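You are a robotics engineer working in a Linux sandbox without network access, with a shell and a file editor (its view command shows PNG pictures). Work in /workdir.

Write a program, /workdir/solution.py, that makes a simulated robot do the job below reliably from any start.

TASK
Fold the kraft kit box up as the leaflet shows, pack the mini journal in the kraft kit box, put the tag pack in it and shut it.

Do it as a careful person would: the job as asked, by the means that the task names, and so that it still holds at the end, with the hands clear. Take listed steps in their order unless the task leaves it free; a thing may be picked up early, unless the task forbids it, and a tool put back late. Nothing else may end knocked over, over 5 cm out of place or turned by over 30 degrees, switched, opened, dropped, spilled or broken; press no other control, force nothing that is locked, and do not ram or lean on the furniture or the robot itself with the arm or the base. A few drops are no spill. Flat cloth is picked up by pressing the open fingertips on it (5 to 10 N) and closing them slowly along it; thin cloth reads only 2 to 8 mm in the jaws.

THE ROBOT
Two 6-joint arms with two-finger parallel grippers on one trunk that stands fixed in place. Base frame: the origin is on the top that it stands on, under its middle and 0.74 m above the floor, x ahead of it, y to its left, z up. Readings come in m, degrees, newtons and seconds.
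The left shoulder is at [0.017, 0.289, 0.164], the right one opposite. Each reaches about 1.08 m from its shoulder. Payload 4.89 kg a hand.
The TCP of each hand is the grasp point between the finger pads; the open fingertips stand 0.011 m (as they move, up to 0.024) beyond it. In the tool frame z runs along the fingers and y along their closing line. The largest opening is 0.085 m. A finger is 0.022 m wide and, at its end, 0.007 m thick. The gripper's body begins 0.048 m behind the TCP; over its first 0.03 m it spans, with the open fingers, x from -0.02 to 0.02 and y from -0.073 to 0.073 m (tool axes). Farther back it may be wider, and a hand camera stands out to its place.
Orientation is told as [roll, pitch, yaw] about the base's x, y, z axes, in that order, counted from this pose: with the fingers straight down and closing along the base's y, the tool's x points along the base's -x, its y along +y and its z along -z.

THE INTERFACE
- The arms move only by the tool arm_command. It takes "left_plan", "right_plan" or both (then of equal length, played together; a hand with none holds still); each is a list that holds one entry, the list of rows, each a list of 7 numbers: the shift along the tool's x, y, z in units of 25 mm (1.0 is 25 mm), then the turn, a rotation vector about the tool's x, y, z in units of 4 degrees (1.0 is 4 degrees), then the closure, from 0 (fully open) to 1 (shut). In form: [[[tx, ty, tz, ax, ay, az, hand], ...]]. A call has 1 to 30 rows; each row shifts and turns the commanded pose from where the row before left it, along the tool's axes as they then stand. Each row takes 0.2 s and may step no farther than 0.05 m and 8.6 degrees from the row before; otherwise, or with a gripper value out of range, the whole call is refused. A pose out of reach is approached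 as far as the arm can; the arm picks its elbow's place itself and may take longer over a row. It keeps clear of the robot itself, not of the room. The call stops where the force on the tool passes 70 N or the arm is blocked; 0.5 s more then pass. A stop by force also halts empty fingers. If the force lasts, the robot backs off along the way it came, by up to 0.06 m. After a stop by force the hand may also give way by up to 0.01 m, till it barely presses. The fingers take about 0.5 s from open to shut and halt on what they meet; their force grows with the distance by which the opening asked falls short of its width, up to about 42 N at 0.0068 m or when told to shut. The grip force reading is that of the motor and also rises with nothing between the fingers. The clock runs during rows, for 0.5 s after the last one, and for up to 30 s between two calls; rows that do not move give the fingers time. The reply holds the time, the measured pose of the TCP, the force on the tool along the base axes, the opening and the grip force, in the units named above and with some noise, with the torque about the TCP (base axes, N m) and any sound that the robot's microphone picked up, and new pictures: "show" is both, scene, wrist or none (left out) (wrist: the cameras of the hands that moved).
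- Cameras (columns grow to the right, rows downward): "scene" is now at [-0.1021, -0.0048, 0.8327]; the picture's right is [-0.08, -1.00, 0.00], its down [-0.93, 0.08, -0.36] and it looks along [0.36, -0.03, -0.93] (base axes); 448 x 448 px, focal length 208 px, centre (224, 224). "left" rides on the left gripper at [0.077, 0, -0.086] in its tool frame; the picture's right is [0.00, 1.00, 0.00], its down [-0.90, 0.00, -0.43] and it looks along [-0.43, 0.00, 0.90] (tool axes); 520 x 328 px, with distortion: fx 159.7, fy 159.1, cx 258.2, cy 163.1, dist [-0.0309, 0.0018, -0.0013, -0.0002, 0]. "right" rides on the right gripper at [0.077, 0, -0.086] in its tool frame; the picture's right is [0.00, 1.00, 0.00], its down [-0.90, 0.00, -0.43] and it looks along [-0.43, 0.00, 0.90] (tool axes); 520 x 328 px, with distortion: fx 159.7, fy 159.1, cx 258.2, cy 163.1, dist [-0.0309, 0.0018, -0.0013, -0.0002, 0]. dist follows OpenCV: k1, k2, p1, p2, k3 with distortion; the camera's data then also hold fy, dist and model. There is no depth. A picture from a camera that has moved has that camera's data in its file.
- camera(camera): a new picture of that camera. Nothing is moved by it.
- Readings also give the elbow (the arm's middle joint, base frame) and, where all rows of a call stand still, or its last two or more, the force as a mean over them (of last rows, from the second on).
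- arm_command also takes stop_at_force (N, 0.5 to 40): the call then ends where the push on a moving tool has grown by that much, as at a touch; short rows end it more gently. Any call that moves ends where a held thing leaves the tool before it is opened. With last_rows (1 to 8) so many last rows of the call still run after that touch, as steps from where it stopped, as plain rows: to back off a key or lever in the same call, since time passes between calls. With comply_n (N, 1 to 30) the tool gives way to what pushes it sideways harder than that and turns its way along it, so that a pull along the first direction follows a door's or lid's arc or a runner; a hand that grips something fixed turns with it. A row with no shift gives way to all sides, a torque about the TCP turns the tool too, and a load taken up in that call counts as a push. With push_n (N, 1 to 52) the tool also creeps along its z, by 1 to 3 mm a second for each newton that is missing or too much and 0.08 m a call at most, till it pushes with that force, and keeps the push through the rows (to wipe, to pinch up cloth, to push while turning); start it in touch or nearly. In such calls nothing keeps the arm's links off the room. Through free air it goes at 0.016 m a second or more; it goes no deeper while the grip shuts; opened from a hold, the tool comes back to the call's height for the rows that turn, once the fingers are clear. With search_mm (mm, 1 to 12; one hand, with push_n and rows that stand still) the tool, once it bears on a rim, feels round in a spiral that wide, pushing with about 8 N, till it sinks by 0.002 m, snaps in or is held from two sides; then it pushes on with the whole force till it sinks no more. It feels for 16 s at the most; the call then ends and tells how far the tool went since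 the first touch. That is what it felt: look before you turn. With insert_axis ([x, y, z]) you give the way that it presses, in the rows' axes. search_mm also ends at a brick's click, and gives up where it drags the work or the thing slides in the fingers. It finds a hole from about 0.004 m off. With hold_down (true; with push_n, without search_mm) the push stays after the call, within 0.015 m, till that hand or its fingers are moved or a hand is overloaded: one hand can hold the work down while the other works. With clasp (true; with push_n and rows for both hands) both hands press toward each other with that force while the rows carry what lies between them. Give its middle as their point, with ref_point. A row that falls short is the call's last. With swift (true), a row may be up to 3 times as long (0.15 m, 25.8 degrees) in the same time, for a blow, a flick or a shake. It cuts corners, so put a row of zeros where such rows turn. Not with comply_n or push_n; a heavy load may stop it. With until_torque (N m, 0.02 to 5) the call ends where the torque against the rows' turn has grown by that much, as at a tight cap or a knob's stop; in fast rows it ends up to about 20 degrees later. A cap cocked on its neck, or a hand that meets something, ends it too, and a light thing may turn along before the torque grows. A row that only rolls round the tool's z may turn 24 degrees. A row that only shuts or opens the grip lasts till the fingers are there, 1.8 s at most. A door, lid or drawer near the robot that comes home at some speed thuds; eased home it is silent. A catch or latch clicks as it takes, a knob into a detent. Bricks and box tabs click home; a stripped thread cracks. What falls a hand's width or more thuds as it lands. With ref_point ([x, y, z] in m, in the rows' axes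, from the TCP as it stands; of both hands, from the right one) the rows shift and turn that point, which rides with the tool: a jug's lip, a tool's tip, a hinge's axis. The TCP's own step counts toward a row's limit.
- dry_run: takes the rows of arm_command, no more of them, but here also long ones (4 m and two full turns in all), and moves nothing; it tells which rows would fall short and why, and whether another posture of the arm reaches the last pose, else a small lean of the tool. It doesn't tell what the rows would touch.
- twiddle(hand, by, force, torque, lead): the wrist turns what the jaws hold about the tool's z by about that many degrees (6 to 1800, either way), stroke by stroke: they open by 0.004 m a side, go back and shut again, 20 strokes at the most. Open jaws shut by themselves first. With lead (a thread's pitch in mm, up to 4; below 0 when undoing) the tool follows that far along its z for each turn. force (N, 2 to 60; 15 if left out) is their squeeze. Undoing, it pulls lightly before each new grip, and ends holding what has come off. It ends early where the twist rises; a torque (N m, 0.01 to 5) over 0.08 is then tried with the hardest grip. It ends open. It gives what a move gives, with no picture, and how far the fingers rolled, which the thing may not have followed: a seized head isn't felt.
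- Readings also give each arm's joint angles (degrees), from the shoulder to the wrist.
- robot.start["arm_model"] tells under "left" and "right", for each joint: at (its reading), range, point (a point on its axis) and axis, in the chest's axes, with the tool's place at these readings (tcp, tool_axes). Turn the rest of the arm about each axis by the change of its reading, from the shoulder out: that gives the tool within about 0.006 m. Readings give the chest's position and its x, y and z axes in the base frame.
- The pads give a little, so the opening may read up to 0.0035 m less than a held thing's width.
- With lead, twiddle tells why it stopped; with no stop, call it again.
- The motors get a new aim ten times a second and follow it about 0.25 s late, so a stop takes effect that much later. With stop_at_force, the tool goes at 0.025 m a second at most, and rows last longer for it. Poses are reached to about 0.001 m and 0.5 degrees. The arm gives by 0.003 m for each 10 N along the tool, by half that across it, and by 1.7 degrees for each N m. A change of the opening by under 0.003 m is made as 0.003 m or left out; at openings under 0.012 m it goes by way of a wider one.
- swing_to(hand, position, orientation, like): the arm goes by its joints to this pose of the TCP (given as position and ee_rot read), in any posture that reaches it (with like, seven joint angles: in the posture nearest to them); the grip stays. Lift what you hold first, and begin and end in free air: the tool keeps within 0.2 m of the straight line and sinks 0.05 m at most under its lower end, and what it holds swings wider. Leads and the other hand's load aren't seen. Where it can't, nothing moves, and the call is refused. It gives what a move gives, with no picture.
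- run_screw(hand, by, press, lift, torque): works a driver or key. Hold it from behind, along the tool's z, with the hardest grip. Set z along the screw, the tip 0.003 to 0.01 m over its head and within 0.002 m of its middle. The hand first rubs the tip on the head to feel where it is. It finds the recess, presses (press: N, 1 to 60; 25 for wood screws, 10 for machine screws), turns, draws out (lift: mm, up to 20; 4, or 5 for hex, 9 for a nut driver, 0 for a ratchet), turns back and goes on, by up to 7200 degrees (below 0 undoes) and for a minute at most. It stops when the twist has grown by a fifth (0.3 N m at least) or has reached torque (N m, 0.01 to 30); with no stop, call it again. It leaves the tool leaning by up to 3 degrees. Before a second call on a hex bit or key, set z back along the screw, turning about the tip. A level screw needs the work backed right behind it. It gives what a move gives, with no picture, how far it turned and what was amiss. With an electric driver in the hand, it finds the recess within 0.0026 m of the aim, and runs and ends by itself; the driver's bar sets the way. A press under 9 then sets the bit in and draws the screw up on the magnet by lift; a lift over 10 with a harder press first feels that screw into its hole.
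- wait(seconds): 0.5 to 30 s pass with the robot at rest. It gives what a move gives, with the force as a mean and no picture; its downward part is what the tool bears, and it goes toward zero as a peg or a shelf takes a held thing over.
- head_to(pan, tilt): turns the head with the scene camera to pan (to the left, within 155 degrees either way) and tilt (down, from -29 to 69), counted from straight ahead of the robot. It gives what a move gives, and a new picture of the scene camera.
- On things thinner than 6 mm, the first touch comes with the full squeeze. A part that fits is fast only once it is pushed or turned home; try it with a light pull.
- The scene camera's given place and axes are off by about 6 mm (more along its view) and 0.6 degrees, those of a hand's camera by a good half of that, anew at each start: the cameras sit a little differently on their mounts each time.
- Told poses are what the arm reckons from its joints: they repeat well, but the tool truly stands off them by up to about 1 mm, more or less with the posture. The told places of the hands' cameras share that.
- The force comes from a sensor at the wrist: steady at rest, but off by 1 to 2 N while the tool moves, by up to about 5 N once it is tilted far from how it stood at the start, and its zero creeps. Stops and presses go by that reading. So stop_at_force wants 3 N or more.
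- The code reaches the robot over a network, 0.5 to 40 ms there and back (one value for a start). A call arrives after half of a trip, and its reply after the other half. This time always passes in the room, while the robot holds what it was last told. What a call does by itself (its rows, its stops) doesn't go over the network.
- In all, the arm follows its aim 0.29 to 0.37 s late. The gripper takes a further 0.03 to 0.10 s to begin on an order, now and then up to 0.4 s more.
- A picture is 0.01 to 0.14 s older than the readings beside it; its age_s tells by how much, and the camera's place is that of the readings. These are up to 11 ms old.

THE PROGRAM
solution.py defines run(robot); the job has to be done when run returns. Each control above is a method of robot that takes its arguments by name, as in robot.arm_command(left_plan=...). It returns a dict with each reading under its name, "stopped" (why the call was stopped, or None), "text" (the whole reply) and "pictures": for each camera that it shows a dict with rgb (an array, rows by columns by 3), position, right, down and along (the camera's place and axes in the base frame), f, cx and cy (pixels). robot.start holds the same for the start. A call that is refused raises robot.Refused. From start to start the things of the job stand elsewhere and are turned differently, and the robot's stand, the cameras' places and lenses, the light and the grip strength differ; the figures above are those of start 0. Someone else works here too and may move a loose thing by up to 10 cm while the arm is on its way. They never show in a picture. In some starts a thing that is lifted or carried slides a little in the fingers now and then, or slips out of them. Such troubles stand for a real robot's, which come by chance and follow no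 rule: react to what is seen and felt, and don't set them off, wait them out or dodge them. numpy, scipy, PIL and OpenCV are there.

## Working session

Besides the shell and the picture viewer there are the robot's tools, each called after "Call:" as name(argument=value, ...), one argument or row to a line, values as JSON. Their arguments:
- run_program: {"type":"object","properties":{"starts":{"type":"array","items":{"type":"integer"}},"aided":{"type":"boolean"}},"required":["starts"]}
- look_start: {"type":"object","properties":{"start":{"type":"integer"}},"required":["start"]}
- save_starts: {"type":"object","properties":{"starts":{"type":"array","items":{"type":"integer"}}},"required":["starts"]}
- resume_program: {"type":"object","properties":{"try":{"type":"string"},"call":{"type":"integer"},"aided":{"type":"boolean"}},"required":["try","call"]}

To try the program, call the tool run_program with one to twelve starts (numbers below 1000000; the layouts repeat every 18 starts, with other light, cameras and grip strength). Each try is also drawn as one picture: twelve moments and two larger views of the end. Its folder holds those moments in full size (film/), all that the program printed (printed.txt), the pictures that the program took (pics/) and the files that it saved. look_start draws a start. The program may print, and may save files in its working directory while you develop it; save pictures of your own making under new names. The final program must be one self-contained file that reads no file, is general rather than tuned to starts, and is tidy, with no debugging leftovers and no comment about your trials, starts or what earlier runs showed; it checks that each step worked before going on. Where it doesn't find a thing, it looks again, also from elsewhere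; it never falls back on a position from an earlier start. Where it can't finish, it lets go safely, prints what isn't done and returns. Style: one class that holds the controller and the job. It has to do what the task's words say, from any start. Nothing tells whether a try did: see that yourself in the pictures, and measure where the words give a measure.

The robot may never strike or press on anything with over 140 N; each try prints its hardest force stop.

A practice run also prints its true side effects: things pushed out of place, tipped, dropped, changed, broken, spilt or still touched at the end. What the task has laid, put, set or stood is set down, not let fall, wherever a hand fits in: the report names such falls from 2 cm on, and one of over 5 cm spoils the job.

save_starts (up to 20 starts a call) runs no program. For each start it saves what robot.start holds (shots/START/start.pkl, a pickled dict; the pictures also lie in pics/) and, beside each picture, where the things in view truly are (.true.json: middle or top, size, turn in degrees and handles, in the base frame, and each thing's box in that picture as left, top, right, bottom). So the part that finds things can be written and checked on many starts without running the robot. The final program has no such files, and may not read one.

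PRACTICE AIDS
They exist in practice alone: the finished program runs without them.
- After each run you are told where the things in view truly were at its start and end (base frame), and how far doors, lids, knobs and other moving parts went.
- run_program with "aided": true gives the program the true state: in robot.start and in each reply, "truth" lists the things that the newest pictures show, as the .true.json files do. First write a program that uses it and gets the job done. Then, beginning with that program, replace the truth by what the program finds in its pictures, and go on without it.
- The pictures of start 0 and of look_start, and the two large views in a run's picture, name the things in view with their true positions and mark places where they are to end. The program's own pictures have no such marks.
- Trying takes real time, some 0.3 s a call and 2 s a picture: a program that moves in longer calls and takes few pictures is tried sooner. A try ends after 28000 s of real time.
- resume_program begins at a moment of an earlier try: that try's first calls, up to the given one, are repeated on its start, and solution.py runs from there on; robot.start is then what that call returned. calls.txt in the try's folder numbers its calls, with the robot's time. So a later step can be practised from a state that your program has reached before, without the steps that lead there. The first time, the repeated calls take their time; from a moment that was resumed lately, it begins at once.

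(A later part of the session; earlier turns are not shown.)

Call:
run_program(
  starts=[2016,2035,2054,2073,2092,2111,2130,2149,2168],
)

```text
start 2016: the program ran to its end; ended at 833 s after 383 calls; force stops 0; side effects: none; picture: runs/101_start2016/film.png
truly, at the start (base frame, m): kraft kit box middle [0.159, -0.016, 0.002], turned 103.0 degrees; mini journal middle [0.123, -0.281, 0.009], turned -177.0 degrees; kraft kit box inside top [0.157, -0.016, 0.003], turned 103.0 degrees; tag pack middle [0.158, 0.194, 0.008], turned 100.0 degrees; kraft kit box inner wall middle [0.29, 0.015, 0.002], turned to 0.0 degrees (shut 90.0, open 0.0); kraft kit box wall top middle [0.268, 0.009, 0.002], turned to -0.0 degrees (shut 90.0, open 0.0); kraft kit box right front ear middle [0.222, 0.108, 0.002], turned to 0.0 degrees (shut 90.0, open 0.0); kraft kit box front wall middle [0.245, 0.004, 0.002], turned to -0.0 degrees (shut 90.0, open 0.0); kraft kit box left front ear middle [0.271, -0.099, 0.002], turned to 0.0 degrees (shut 90.0, open 0.0)
truly, at the end (base frame, m): kraft kit box inside top [0.277, -0.058, 0.003], turned 65.0 degrees; kraft kit box left side middle [0.241, -0.137, 0.021], turned to 89.5 degrees (shut 90.0, open 0.0); kraft kit box left lid wing middle [0.239, -0.13, 0.024], turned to 96.1 degrees (shut 90.0, open 0.0); kraft kit box wall top middle [0.338, -0.087, 0.04], turned to 92.2 degrees (shut 90.0, open 0.0); kraft kit box front wall middle [0.341, -0.089, 0.021], turned to 89.3 degrees (shut 90.0, open 0.0); kraft kit box inner wall middle [0.335, -0.086, 0.021], turned to 88.4 degrees (shut 90.0, open 0.0); kraft kit box lid flap middle [0.331, -0.084, 0.022], turned to 82.8 degrees (shut 90.0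, open 0.0); kraft kit box lid middle [0.272, -0.056, 0.039], turned to 94.6 degrees (shut 90.0, open 0.0); kraft kit box right side middle [0.315, 0.019, 0.021], turned to 89.5 degrees (shut 90.0, open 0.0); kraft kit box right lid wing middle [0.308, 0.016, 0.024], turned to 95.4 degrees (shut 90.0, open 0.0); kraft kit box back wall middle [0.215, -0.029, 0.021], turned to 86.9 degrees (shut 90.0, open 0.0)
truly, parts that move: kraft kit box inner wall turns from 90 (shut) to 0 (open) degrees: 0 at the start, 0 to 108.4 on the way, 88.4 at the end; kraft kit box wall top turns from 90 (shut) to 0 (open) degrees: -0 at the start, -0.1 to 98.6 on the way, 92.2 at the end; kraft kit box right front ear turns from 90 (shut) to 0 (open) degrees: 0 at the start, -54.6 to 147.2 on the way, 89.5 at the end; kraft kit box front wall turns from 90 (shut) to 0 (open) degrees: -0 at the start, -0 to 90.7 on the way, 89.3 at the end; kraft kit box left front ear turns from 90 (shut) to 0 (open) degrees: 0 at the start, -56.3 to 147.9 on the way, 89.5 at the end; kraft kit box left side turns from 90 (shut) to 0 (open) degrees: 0 at the start, 0 to 153.7 on the way, 89.5 at the end; kraft kit box right side turns from 90 (shut) to 0 (open) degrees: 0 at the start, 0 to 153.2 on the way, 89.5 at the end; kraft kit box left back ear turns from 90 (shut) to 0 (open) degrees: 0 at the start, -56.3 to 150.5 on the way, 89.2 at the end
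The box is folded, packed and shut.

start 2035: the program ran to its end; ended at 833 s after 392 calls; force stops 0; side effects: none; picture: runs/101_start2035/film.png
truly, at the start (base frame, m): kraft kit box middle [0.205, -0.09, 0.002], turned 79.0 degrees; mini journal middle [0.207, -0.297, 0.009], turned 15.0 degrees; kraft kit box inside top [0.203, -0.089, 0.003], turned 79.0 degrees; tag pack middle [0.263, 0.183, 0.008], turned 38.0 degrees; kraft kit box right front ear middle [0.313, -0.002, 0.002], turned to 0.0 degrees (shut 90.0, open 0.0); kraft kit box inner wall middle [0.337, -0.115, 0.002], turned to 0.0 degrees (shut 90.0, open 0.0); kraft kit box wall top middle [0.315, -0.11, 0.002], turned to -0.0 degrees (shut 90.0, open 0.0); kraft kit box front wall middle [0.292, -0.106, 0.002], turned to -0.0 degrees (shut 90.0, open 0.0)
truly, at the end (base frame, m): kraft kit box inside top [0.275, -0.057, 0.003], turned 65.0 degrees; kraft kit box left side middle [0.24, -0.137, 0.021], turned to 89.2 degrees (shut 90.0, open 0.0); kraft kit box left lid wing middle [0.239, -0.129, 0.025], turned to 96.9 degrees (shut 90.0, open 0.0); kraft kit box wall top middle [0.337, -0.086, 0.041], turned to 90.2 degrees (shut 90.0, open 0.0); kraft kit box front wall middle [0.34, -0.087, 0.021], turned to 89.3 degrees (shut 90.0, open 0.0); kraft kit box inner wall middle [0.334, -0.085, 0.021], turned to 90.5 degrees (shut 90.0, open 0.0); kraft kit box lid flap middle [0.33, -0.083, 0.022], turned to 83.0 degrees (shut 90.0, open 0.0); kraft kit box lid middle [0.271, -0.055, 0.039], turned to 94.5 degrees (shut 90.0, open 0.0); kraft kit box right side middle [0.314, 0.021, 0.021], turned to 89.3 degrees (shut 90.0, open 0.0); kraft kit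 box right lid wing middle [0.306, 0.017, 0.025], turned to 95.6 degrees (shut 90.0, open 0.0); kraft kit box back wall middle [0.213, -0.029, 0.021], turned to 86.9 degrees (shut 90.0, open 0.0); pink t-shirt middle [0.212, 0.625, 0.023], its own corners (two of the hem, then the upper outer ends) [[0.157, 0.673, 0.035], [0.308, 0.675, 0.002], [0.226, 0.529, 0.001], [0.138, 0.656, 0.027]], the middle of its top edge [0.146, 0.67, 0.002], 25% lying open
truly, parts that move: kraft kit box right front ear turns from 90 (shut) to 0 (open) degrees: 0 at the start, -52.2 to 147.4 on the way, 89.5 at the end; kraft kit box inner wall turns from 90 (shut) to 0 (open) degrees: 0 at the start, -0.1 to 133.3 on the way, 90.5 at the end; kraft kit box wall top turns from 90 (shut) to 0 (open) degrees: -0 at the start, -0 to 98.6 on the way, 90.2 at the end; kraft kit box front wall turns from 90 (shut) to 0 (open) degrees: -0 at the start, -0 to 90.7 on the way, 89.3 at the end; kraft kit box left front ear turns from 90 (shut) to 0 (open) degrees: 0 at the start, -45.5 to 146.8 on the way, 89.5 at the end; kraft kit box left side turns from 90 (shut) to 0 (open) degrees: 0 at the start, 0 to 150.6 on the way, 89.2 at the end; kraft kit box right side turns from 90 (shut) to 0 (open) degrees: 0 at the start, 0 to 152.5 on the way, 89.3 at the end; kraft kit box left back ear turns from 90 (shut) to 0 (open) degrees: 0 at the start, -45.5 to 150 on the way, 89.2 at the end
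The box is folded, packed and shut.

start 2054: the program ran to its end; ended at 942 s after 435 calls; force stops 0; side effects: none; picture: runs/101_start2054/film.png
truly, at the start (base frame, m): kraft kit box middle [0.195, 0.011, 0.002], turned 102.0 degrees; mini journal middle [0.194, -0.279, 0.009], turned 28.0 degrees; kraft kit box inside top [0.194, 0.011, 0.003], turned 102.0 degrees; tag pack middle [0.209, 0.187, 0.008], turned -54.0 degrees; kraft kit box left front ear middle [0.306, -0.073, 0.002], turned to 0.0 degrees (shut 90.0, open 0.0); kraft kit box inner wall middle [0.326, 0.04, 0.002], turned to 0.0 degrees (shut 90.0, open 0.0); kraft kit box wall top middle [0.305, 0.035, 0.002], turned to -0.0 degrees (shut 90.0, open 0.0); kraft kit box right front ear middle [0.261, 0.134, 0.002], turned to 0.0 degrees (shut 90.0, open 0.0)
truly, at the end (base frame, m): kraft kit box inside top [0.278, -0.06, 0.003], turned 65.0 degrees; kraft kit box left side middle [0.243, -0.139, 0.021], turned to 89.6 degrees (shut 90.0, open 0.0); kraft kit box left lid wing middle [0.241, -0.132, 0.025], turned to 95.3 degrees (shut 90.0, open 0.0); kraft kit box wall top middle [0.339, -0.089, 0.04], turned to 93.8 degrees (shut 90.0, open 0.0); kraft kit box front wall middle [0.342, -0.09, 0.021], turned to 89.3 degrees (shut 90.0, open 0.0); kraft kit box lid flap middle [0.332, -0.085, 0.024], turned to 84.8 degrees (shut 90.0, open 0.0); kraft kit box inner wall middle [0.336, -0.087, 0.021], turned to 85.8 degrees (shut 90.0, open 0.0); kraft kit box lid middle [0.273, -0.058, 0.04], turned to 93.8 degrees (shut 90.0, open 0.0); kraft kit box right side middle [0.317, 0.018, 0.021], turned to 89.6 degrees (shut 90.0, open 0.0); kraft kit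 box right lid wing middle [0.309, 0.014, 0.025], turned to 97.1 degrees (shut 90.0, open 0.0); kraft kit box back wall middle [0.216, -0.031, 0.021], turned to 86.8 degrees (shut 90.0, open 0.0); pink t-shirt middle [0.162, 0.625, 0.023], its own corners (two of the hem, then the upper outer ends) [[0.106, 0.673, 0.035], [0.258, 0.675, 0.002], [0.176, 0.529, 0.001], [0.087, 0.656, 0.027]], the middle of its top edge [0.096, 0.67, 0.002], 25% lying open
truly, parts that move: kraft kit box left front ear turns from 90 (shut) to 0 (open) degrees: 0 at the start, -52.5 to 146.2 on the way, 89.5 at the end; kraft kit box inner wall turns from 90 (shut) to 0 (open) degrees: 0 at the start, -0.1 to 109.2 on the way, 85.8 at the end; kraft kit box wall top turns from 90 (shut) to 0 (open) degrees: -0 at the start, -0 to 98.5 on the way, 93.8 at the end; kraft kit box right front ear turns from 90 (shut) to 0 (open) degrees: 0 at the start, -51.1 to 144.8 on the way, 89.5 at the end; kraft kit box left side turns from 90 (shut) to 0 (open) degrees: 0 at the start, 0 to 152.5 on the way, 89.6 at the end; kraft kit box right side turns from 90 (shut) to 0 (open) degrees: 0 at the start, 0 to 152.2 on the way, 89.6 at the end; kraft kit box left back ear turns from 90 (shut) to 0 (open) degrees: 0 at the start, -52.5 to 149.5 on the way, 89.2 at the end; kraft kit box front wall turns from 90 (shut) to 0 (open) degrees: -0 at the start, -0 to 90.8 on the way, 89.3 at the end
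Trying to lock the inner wall: the tabs have not clicked home.
The box is folded, packed and shut.

start 2073: the program ran to its end; ended at 916 s after 416 calls; force stops 0; side effects: none; picture: runs/101_start2073/film.png
truly, at the start (base frame, m): kraft kit box middle [0.17, 0.016, 0.002], turned 104.0 degrees; mini journal middle [0.142, -0.239, 0.009], turned 120.0 degrees; kraft kit box inside top [0.168, 0.015, 0.003], turned 104.0 degrees; tag pack middle [0.228, 0.21, 0.008], turned -49.0 degrees; kraft kit box left front ear middle [0.282, -0.065, 0.002], turned to 0.0 degrees (shut 90.0, open 0.0)
truly, at the end (base frame, m): kraft kit box inside top [0.274, -0.059, 0.003], turned 65.0 degrees; kraft kit box left side middle [0.239, -0.138, 0.021], turned to 89.4 degrees (shut 90.0, open 0.0); kraft kit box left lid wing middle [0.237, -0.13, 0.025], turned to 98.9 degrees (shut 90.0, open 0.0); kraft kit box wall top middle [0.335, -0.087, 0.04], turned to 93.1 degrees (shut 90.0, open 0.0); kraft kit box front wall middle [0.338, -0.088, 0.021], turned to 89.3 degrees (shut 90.0, open 0.0); kraft kit box inner wall middle [0.332, -0.086, 0.021], turned to 87.0 degrees (shut 90.0, open 0.0); kraft kit box lid flap middle [0.328, -0.084, 0.022], turned to 83.6 degrees (shut 90.0, open 0.0); kraft kit box lid middle [0.269, -0.056, 0.039], turned to 94.5 degrees (shut 90.0, open 0.0); kraft kit box right side middle [0.312, 0.019, 0.021], turned to 89.4 degrees (shut 90.0, open 0.0); kraft kit box right lid wing middle [0.305, 0.016, 0.025], turned to 95.2 degrees (shut 90.0, open 0.0); kraft kit box back wall middle [0.212, -0.03, 0.021], turned to 86.9 degrees (shut 90.0, open 0.0)
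truly, parts that move: kraft kit box left front ear turns from 90 (shut) to 0 (open) degrees: 0 at the start, -45.4 to 147.1 on the way, 89.5 at the end; kraft kit box right front ear turns from 90 (shut) to 0 (open) degrees: 0 at the start, -46.6 to 147.7 on the way, 89.5 at the end; kraft kit box left side turns from 90 (shut) to 0 (open) degrees: 0 at the start, 0 to 150.6 on the way, 89.4 at the end; kraft kit box right side turns from 90 (shut) to 0 (open) degrees: 0 at the start, 0 to 150.9 on the way, 89.4 at the end; kraft kit box wall top turns from 90 (shut) to 0 (open) degrees: -0 at the start, -0 to 98.5 on the way, 93.1 at the end; kraft kit box front wall turns from 90 (shut) to 0 (open) degrees: -0 at the start, -0 to 90.7 on the way, 89.3 at the end; kraft kit box inner wall turns from 90 (shut) to 0 (open) degrees: 0 at the start, 0 to 107.7 on the way, 87 at the end; kraft kit box left back ear turns from 90 (shut) to 0 (open) degrees: 0 at the start, -45.3 to 150.1 on the way, 89.2 at the end
Trying to put the tag pack in: the tag pack is not between the fingers.
The box is folded, packed and shut.

start 2092: the program ran to its end; ended at 839 s after 385 calls; force stops 0; side effects: none; picture: runs/101_start2092/film.png
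truly, at the start (base frame, m): kraft kit box middle [0.199, -0.034, 0.002], turned 126.0 degrees; mini journal middle [0.116, -0.285, 0.009], turned -95.0 degrees; kraft kit box inside top [0.198, -0.035, 0.003], turned 126.0 degrees; tag pack middle [0.19, 0.202, 0.008], turned 126.0 degrees; kraft kit box inner wall middle [0.307, 0.045, 0.002], turned to 0.0 degrees (shut 90.0, open 0.0); kraft kit box wall top middle [0.289, 0.032, 0.002], turned to 0.0 degrees (shut 90.0, open 0.0); kraft kit box left front ear middle [0.334, -0.066, 0.002], turned to -0.0 degrees (shut 90.0, open 0.0)
truly, at the end (base frame, m): kraft kit box inside top [0.275, -0.057, 0.003], turned 65.0 degrees; kraft kit box left side middle [0.24, -0.136, 0.021], turned to 89.7 degrees (shut 90.0, open 0.0); kraft kit box left lid wing middle [0.238, -0.128, 0.025], turned to 97.2 degrees (shut 90.0, open 0.0); kraft kit box wall top middle [0.336, -0.086, 0.04], turned to 94.7 degrees (shut 90.0, open 0.0); kraft kit box front wall middle [0.339, -0.087, 0.021], turned to 89.3 degrees (shut 90.0, open 0.0); kraft kit box lid flap middle [0.329, -0.083, 0.023], turned to 83.4 degrees (shut 90.0, open 0.0); kraft kit box inner wall middle [0.333, -0.084, 0.021], turned to 85.8 degrees (shut 90.0, open 0.0); kraft kit box lid middle [0.27, -0.055, 0.039], turned to 94.2 degrees (shut 90.0, open 0.0); kraft kit box right side middle [0.313, 0.021, 0.021], turned to 89.7 degrees (shut 90.0, open 0.0); kraft kit box right lid wing middle [0.306, 0.017, 0.025], turned to 96.0 degrees (shut 90.0, open 0.0); kraft kit box back wall middle [0.213, -0.028, 0.021], turned to 86.9 degrees (shut 90.0, open 0.0)
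truly, parts that move: kraft kit box inner wall turns from 90 (shut) to 0 (open) degrees: 0 at the start, 0 to 100.9 on the way, 85.8 at the end; kraft kit box wall top turns from 90 (shut) to 0 (open) degrees: 0 at the start, -0.1 to 98.5 on the way, 94.7 at the end; kraft kit box left front ear turns from 90 (shut) to 0 (open) degrees: -0 at the start, -45.2 to 146.9 on the way, 89.5 at the end; kraft kit box left side turns from 90 (shut) to 0 (open) degrees: 0 at the start, 0 to 150.6 on the way, 89.7 at the end; kraft kit box right front ear turns from 90 (shut) to 0 (open) degrees: 0 at the start, -50.5 to 146 on the way, 89.5 at the end; kraft kit box left back ear turns from 90 (shut) to 0 (open) degrees: 0 at the start, -45.2 to 150.8 on the way, 89.2 at the end; kraft kit box back wall turns from 90 (shut) to 0 (open) degrees: -0 at the start, -0.5 to 90.7 on the way, 86.9 at the end; kraft kit box front wall turns from 90 (shut) to 0 (open) degrees: -0 at the start, -0 to 90.7 on the way, 89.3 at the end
The box is folded, packed and shut.

start 2111: the program ran to its end; ended at 856 s after 392 calls; force stops 0; side effects: none; picture: runs/101_start2111/film.png
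truly, at the start (base frame, m): kraft kit box middle [0.182, -0.083, 0.002], turned 81.0 degrees; mini journal middle [0.188, -0.261, 0.009], turned -142.0 degrees; kraft kit box inside top [0.18, -0.083, 0.003], turned 81.0 degrees; tag pack middle [0.16, 0.242, 0.008], turned -107.0 degrees; kraft kit box right front ear middle [0.288, 0.007, 0.002], turned to 0.0 degrees (shut 90.0, open 0.0); kraft kit box left front ear middle [0.254, -0.202, 0.002], turned to 0.0 degrees (shut 90.0, open 0.0); kraft kit box inner wall middle [0.314, -0.105, 0.002], turned to 0.0 degrees (shut 90.0, open 0.0)
truly, at the end (base frame, m): kraft kit box inside top [0.278, -0.059, 0.003], turned 65.0 degrees; kraft kit box left side middle [0.243, -0.138, 0.021], turned to 89.7 degrees (shut 90.0, open 0.0); kraft kit box left lid wing middle [0.241, -0.13, 0.026], turned to 97.4 degrees (shut 90.0, open 0.0); kraft kit box wall top middle [0.34, -0.088, 0.04], turned to 94.6 degrees (shut 90.0, open 0.0); kraft kit box front wall middle [0.343, -0.089, 0.021], turned to 89.3 degrees (shut 90.0, open 0.0); kraft kit box lid flap middle [0.332, -0.085, 0.024], turned to 84.0 degrees (shut 90.0, open 0.0); kraft kit box inner wall middle [0.337, -0.087, 0.021], turned to 85.8 degrees (shut 90.0, open 0.0); kraft kit box lid middle [0.273, -0.057, 0.04], turned to 93.7 degrees (shut 90.0, open 0.0); kraft kit box right side middle [0.317, 0.018, 0.021], turned to 89.7 degrees (shut 90.0, open 0.0); kraft kit box right lid wing middle [0.31, 0.015, 0.026], turned to 96.6 degrees (shut 90.0, open 0.0); kraft kit box back wall middle [0.216, -0.03, 0.021], turned to 86.8 degrees (shut 90.0, open 0.0)
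truly, parts that move: kraft kit box right front ear turns from 90 (shut) to 0 (open) degrees: 0 at the start, -56.7 to 148.4 on the way, 89.5 at the end; kraft kit box left front ear turns from 90 (shut) to 0 (open) degrees: 0 at the start, -49.5 to 148.3 on the way, 89.5 at the end; kraft kit box inner wall turns from 90 (shut) to 0 (open) degrees: 0 at the start, -0.2 to 108.4 on the way, 85.8 at the end; kraft kit box front wall turns from 90 (shut) to 0 (open) degrees: -0 at the start, -0 to 90.7 on the way, 89.3 at the end; kraft kit box wall top turns from 90 (shut) to 0 (open) degrees: -0 at the start, -0.2 to 98.5 on the way, 94.6 at the end; kraft kit box left side turns from 90 (shut) to 0 (open) degrees: 0 at the start, 0 to 151.7 on the way, 89.7 at the end; kraft kit box right side turns from 90 (shut) to 0 (open) degrees: 0 at the start, 0 to 153.8 on the way, 89.7 at the end; kraft kit box left back ear turns from 90 (shut) to 0 (open) degrees: 0 at the start, -49.5 to 151.4 on the way, 89.2 at the end
The box is folded, packed and shut.

start 2130: the program ran to its end; ended at 844 s after 384 calls; force stops 0; side effects: none; picture: runs/101_start2130/film.png
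truly, at the start (base frame, m): kraft kit box middle [0.154, 0.056, 0.002], turned 87.0 degrees; mini journal middle [0.196, -0.229, 0.009], turned -4.0 degrees; kraft kit box inside top [0.153, 0.056, 0.003], turned 87.0 degrees; tag pack middle [0.223, 0.228, 0.008], turned 120.0 degrees; kraft kit box inner wall middle [0.288, 0.05, 0.002], turned to 0.0 degrees (shut 90.0, open 0.0); kraft kit box left front ear middle [0.239, -0.054, 0.002], turned to 0.0 degrees (shut 90.0, open 0.0); kraft kit box wall top middle [0.266, 0.051, 0.002], turned to -0.0 degrees (shut 90.0, open 0.0); kraft kit box front wall middle [0.243, 0.052, 0.002], turned to -0.0 degrees (shut 90.0, open 0.0)
truly, at the end (base frame, m): kraft kit box inside top [0.276, -0.06, 0.003], turned 65.0 degrees; kraft kit box left side middle [0.241, -0.139, 0.021], turned to 89.7 degrees (shut 90.0, open 0.0); kraft kit box left lid wing middle [0.239, -0.131, 0.024], turned to 97.1 degrees (shut 90.0, open 0.0); kraft kit box wall top middle [0.338, -0.089, 0.04], turned to 95.1 degrees (shut 90.0, open 0.0); kraft kit box front wall middle [0.341, -0.09, 0.021], turned to 89.3 degrees (shut 90.0, open 0.0); kraft kit box inner wall middle [0.335, -0.087, 0.021], turned to 85.4 degrees (shut 90.0, open 0.0); kraft kit box lid flap middle [0.331, -0.086, 0.022], turned to 83.0 degrees (shut 90.0, open 0.0); kraft kit box lid middle [0.271, -0.058, 0.039], turned to 94.5 degrees (shut 90.0, open 0.0); kraft kit box right side middle [0.315, 0.018, 0.021], turned to 89.7 degrees (shut 90.0, open 0.0); kraft kit box right lid wing middle [0.308, 0.015, 0.024], turned to 93.6 degrees (shut 90.0, open 0.0); kraft kit box back wall middle [0.214, -0.031, 0.021], turned to 86.9 degrees (shut 90.0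, open 0.0)
truly, parts that move: kraft kit box inner wall turns from 90 (shut) to 0 (open) degrees: 0 at the start, 0 to 106.7 on the way, 85.4 at the end; kraft kit box left front ear turns from 90 (shut) to 0 (open) degrees: 0 at the start, -50.8 to 147 on the way, 89.5 at the end; kraft kit box wall top turns from 90 (shut) to 0 (open) degrees: -0 at the start, -0.1 to 98.5 on the way, 95.1 at the end; kraft kit box front wall turns from 90 (shut) to 0 (open) degrees: -0 at the start, -0.1 to 90.7 on the way, 89.3 at the end; kraft kit box right front ear turns from 90 (shut) to 0 (open) degrees: 0 at the start, -49.6 to 148.6 on the way, 89.5 at the end; kraft kit box right side turns from 90 (shut) to 0 (open) degrees: 0 at the start, 0 to 151.7 on the way, 89.7 at the end; kraft kit box left side turns from 90 (shut) to 0 (open) degrees: 0 at the start, 0 to 152.1 on the way, 89.7 at the end; kraft kit box right back ear turns from 90 (shut) to 0 (open) degrees: 0 at the start, -49.5 to 152.9 on the way, 89.3 at the end
The box is folded, packed and shut.

start 2149: the program ran to its end; ended at 833 s after 386 calls; force stops 0; side effects: none; picture: runs/101_start2149/film.png
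truly, at the start (base frame, m): kraft kit box middle [0.22, 0.011, 0.002], turned 118.0 degrees; mini journal middle [0.211, -0.243, 0.009], turned 47.0 degrees; kraft kit box inside top [0.218, 0.01, 0.003], turned 118.0 degrees; tag pack middle [0.138, 0.236, 0.008], turned 101.0 degrees; kraft kit box left front ear middle [0.349, -0.041, 0.002], turned to 0.0 degrees (shut 90.0, open 0.0); kraft kit box left side middle [0.269, -0.083, 0.002], turned to 0.0 degrees (shut 90.0, open 0.0); kraft kit box inner wall middle [0.338, 0.073, 0.002], turned to 0.0 degrees (shut 90.0, open 0.0); kraft kit box wall top middle [0.319, 0.063, 0.002], turned to -0.0 degrees (shut 90.0, open 0.0); kraft kit box front wall middle [0.298, 0.052, 0.002], turned to -0.0 degrees (shut 90.0, open 0.0); kraft kit box right front ear middle [0.25, 0.147, 0.002], turned to 0.0 degrees (shut 90.0, open 0.0); kraft kit box left back ear middle [0.191, -0.124, 0.002], turned to 0.0 degrees (shut 90.0, open 0.0)
truly, at the end (base frame, m): kraft kit box inside top [0.275, -0.057, 0.003], turned 65.0 degrees; kraft kit box left side middle [0.24, -0.136, 0.021], turned to 89.6 degrees (shut 90.0, open 0.0); kraft kit box left lid wing middle [0.238, -0.128, 0.025], turned to 96.3 degrees (shut 90.0, open 0.0); kraft kit box wall top middle [0.336, -0.086, 0.04], turned to 94.5 degrees (shut 90.0, open 0.0); kraft kit box front wall middle [0.339, -0.087, 0.021], turned to 89.3 degrees (shut 90.0, open 0.0); kraft kit box inner wall middle [0.333, -0.084, 0.021], turned to 85.1 degrees (shut 90.0, open 0.0); kraft kit box lid flap middle [0.329, -0.082, 0.022], turned to 84.2 degrees (shut 90.0, open 0.0); kraft kit box lid middle [0.27, -0.055, 0.039], turned to 94.4 degrees (shut 90.0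, open 0.0); kraft kit box right side middle [0.314, 0.021, 0.021], turned to 89.6 degrees (shut 90.0, open 0.0); kraft kit box right lid wing middle [0.306, 0.017, 0.025], turned to 96.4 degrees (shut 90.0, open 0.0); kraft kit box back wall middle [0.213, -0.028, 0.021], turned to 86.9 degrees (shut 90.0, open 0.0)
truly, parts that move: kraft kit box left front ear turns from 90 (shut) to 0 (open) degrees: 0 at the start, -46.5 to 147.6 on the way, 89.5 at the end; kraft kit box left side turns from 90 (shut) to 0 (open) degrees: 0 at the start, 0 to 150.9 on the way, 89.6 at the end; kraft kit box inner wall turns from 90 (shut) to 0 (open) degrees: 0 at the start, -0.3 to 108 on the way, 85.1 at the end; kraft kit box wall top turns from 90 (shut) to 0 (open) degrees: -0 at the start, -0.2 to 98.6 on the way, 94.5 at the end; kraft kit box front wall turns from 90 (shut) to 0 (open) degrees: -0 at the start, -0 to 90.7 on the way, 89.3 at the end; kraft kit box right front ear turns from 90 (shut) to 0 (open) degrees: 0 at the start, -48.9 to 146.4 on the way, 89.5 at the end; kraft kit box left back ear turns from 90 (shut) to 0 (open) degrees: 0 at the start, -46.5 to 150.8 on the way, 89.3 at the end; kraft kit box right side turns from 90 (shut) to 0 (open) degrees: 0 at the start, 0 to 151.6 on the way, 89.6 at the end
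The box is folded, packed and shut.

start 2168: the program ran to its end; ended at 818 s after 385 calls; force stops 0; side effects: none; picture: runs/101_start2168/film.png
truly, at the start (base frame, m): kraft kit box middle [0.197, 0.049, 0.002], turned 83.0 degrees; mini journal middle [0.11, -0.199, 0.009], turned 78.0 degrees; kraft kit box inside top [0.195, 0.049, 0.003], turned 83.0 degrees; tag pack middle [0.175, 0.305, 0.008], turned -179.0 degrees; pink t-shirt middle [0.162, 0.725, 0.023], its own corners (two of the hem, then the upper outer ends) [[0.106, 0.773, 0.035], [0.258, 0.775, 0.002], [0.176, 0.629, 0.001], [0.087, 0.756, 0.027]], the middle of its top edge [0.096, 0.77, 0.002], 25% lying open; kraft kit box inner wall middle [0.33, 0.032, 0.002], turned to 0.0 degrees (shut 90.0, open 0.0); kraft kit box wall top middle [0.308, 0.035, 0.002], turned to -0.0 degrees (shut 90.0, open 0.0); kraft kit box left front ear middle [0.272, -0.068, 0.002], turned to 0.0 degrees (shut 90.0, open 0.0); kraft kit box front wall middle [0.285, 0.038, 0.002], turned to -0.0 degrees (shut 90.0, open 0.0); kraft kit box right front ear middle [0.3, 0.142, 0.002], turned to 0.0 degrees (shut 90.0, open 0.0)
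truly, at the end (base frame, m): kraft kit box inside top [0.277, -0.058, 0.003], turned 65.0 degrees; kraft kit box left side middle [0.242, -0.137, 0.021], turned to 89.7 degrees (shut 90.0, open 0.0); kraft kit box left lid wing middle [0.24, -0.129, 0.025], turned to 96.3 degrees (shut 90.0, open 0.0); kraft kit box wall top middle [0.338, -0.087, 0.04], turned to 94.8 degrees (shut 90.0, open 0.0); kraft kit box front wall middle [0.341, -0.088, 0.021], turned to 89.3 degrees (shut 90.0, open 0.0); kraft kit box lid flap middle [0.331, -0.083, 0.023], turned to 83.9 degrees (shut 90.0, open 0.0); kraft kit box inner wall middle [0.335, -0.085, 0.021], turned to 85.2 degrees (shut 90.0, open 0.0); kraft kit box lid middle [0.272, -0.056, 0.039], turned to 94.2 degrees (shut 90.0, open 0.0); kraft kit box right side middle [0.315, 0.02, 0.021], turned to 89.7 degrees (shut 90.0, open 0.0); kraft kit box right lid wing middle [0.308, 0.016, 0.025], turned to 96.5 degrees (shut 90.0, open 0.0); kraft kit box back wall middle [0.215, -0.029, 0.021], turned to 86.8 degrees (shut 90.0, open 0.0)
truly, parts that move: kraft kit box inner wall turns from 90 (shut) to 0 (open) degrees: 0 at the start, -0.2 to 107.7 on the way, 85.2 at the end; kraft kit box wall top turns from 90 (shut) to 0 (open) degrees: -0 at the start, -0.1 to 98.5 on the way, 94.8 at the end; kraft kit box left front ear turns from 90 (shut) to 0 (open) degrees: 0 at the start, -42.6 to 146.7 on the way, 89.5 at the end; kraft kit box front wall turns from 90 (shut) to 0 (open) degrees: -0 at the start, -0 to 90.7 on the way, 89.3 at the end; kraft kit box right front ear turns from 90 (shut) to 0 (open) degrees: 0 at the start, -54.6 to 145.8 on the way, 89.5 at the end; kraft kit box right side turns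 from 90 (shut) to 0 (open) degrees: 0 at the start, 0 to 153.2 on the way, 89.7 at the end; kraft kit box left side turns from 90 (shut) to 0 (open) degrees: 0 at the start, 0 to 149.9 on the way, 89.7 at the end; kraft kit box right back ear turns from 90 (shut) to 0 (open) degrees: 0 at the start, -54.5 to 151.9 on the way, 89.2 at the end
The box is folded, packed and shut.
```

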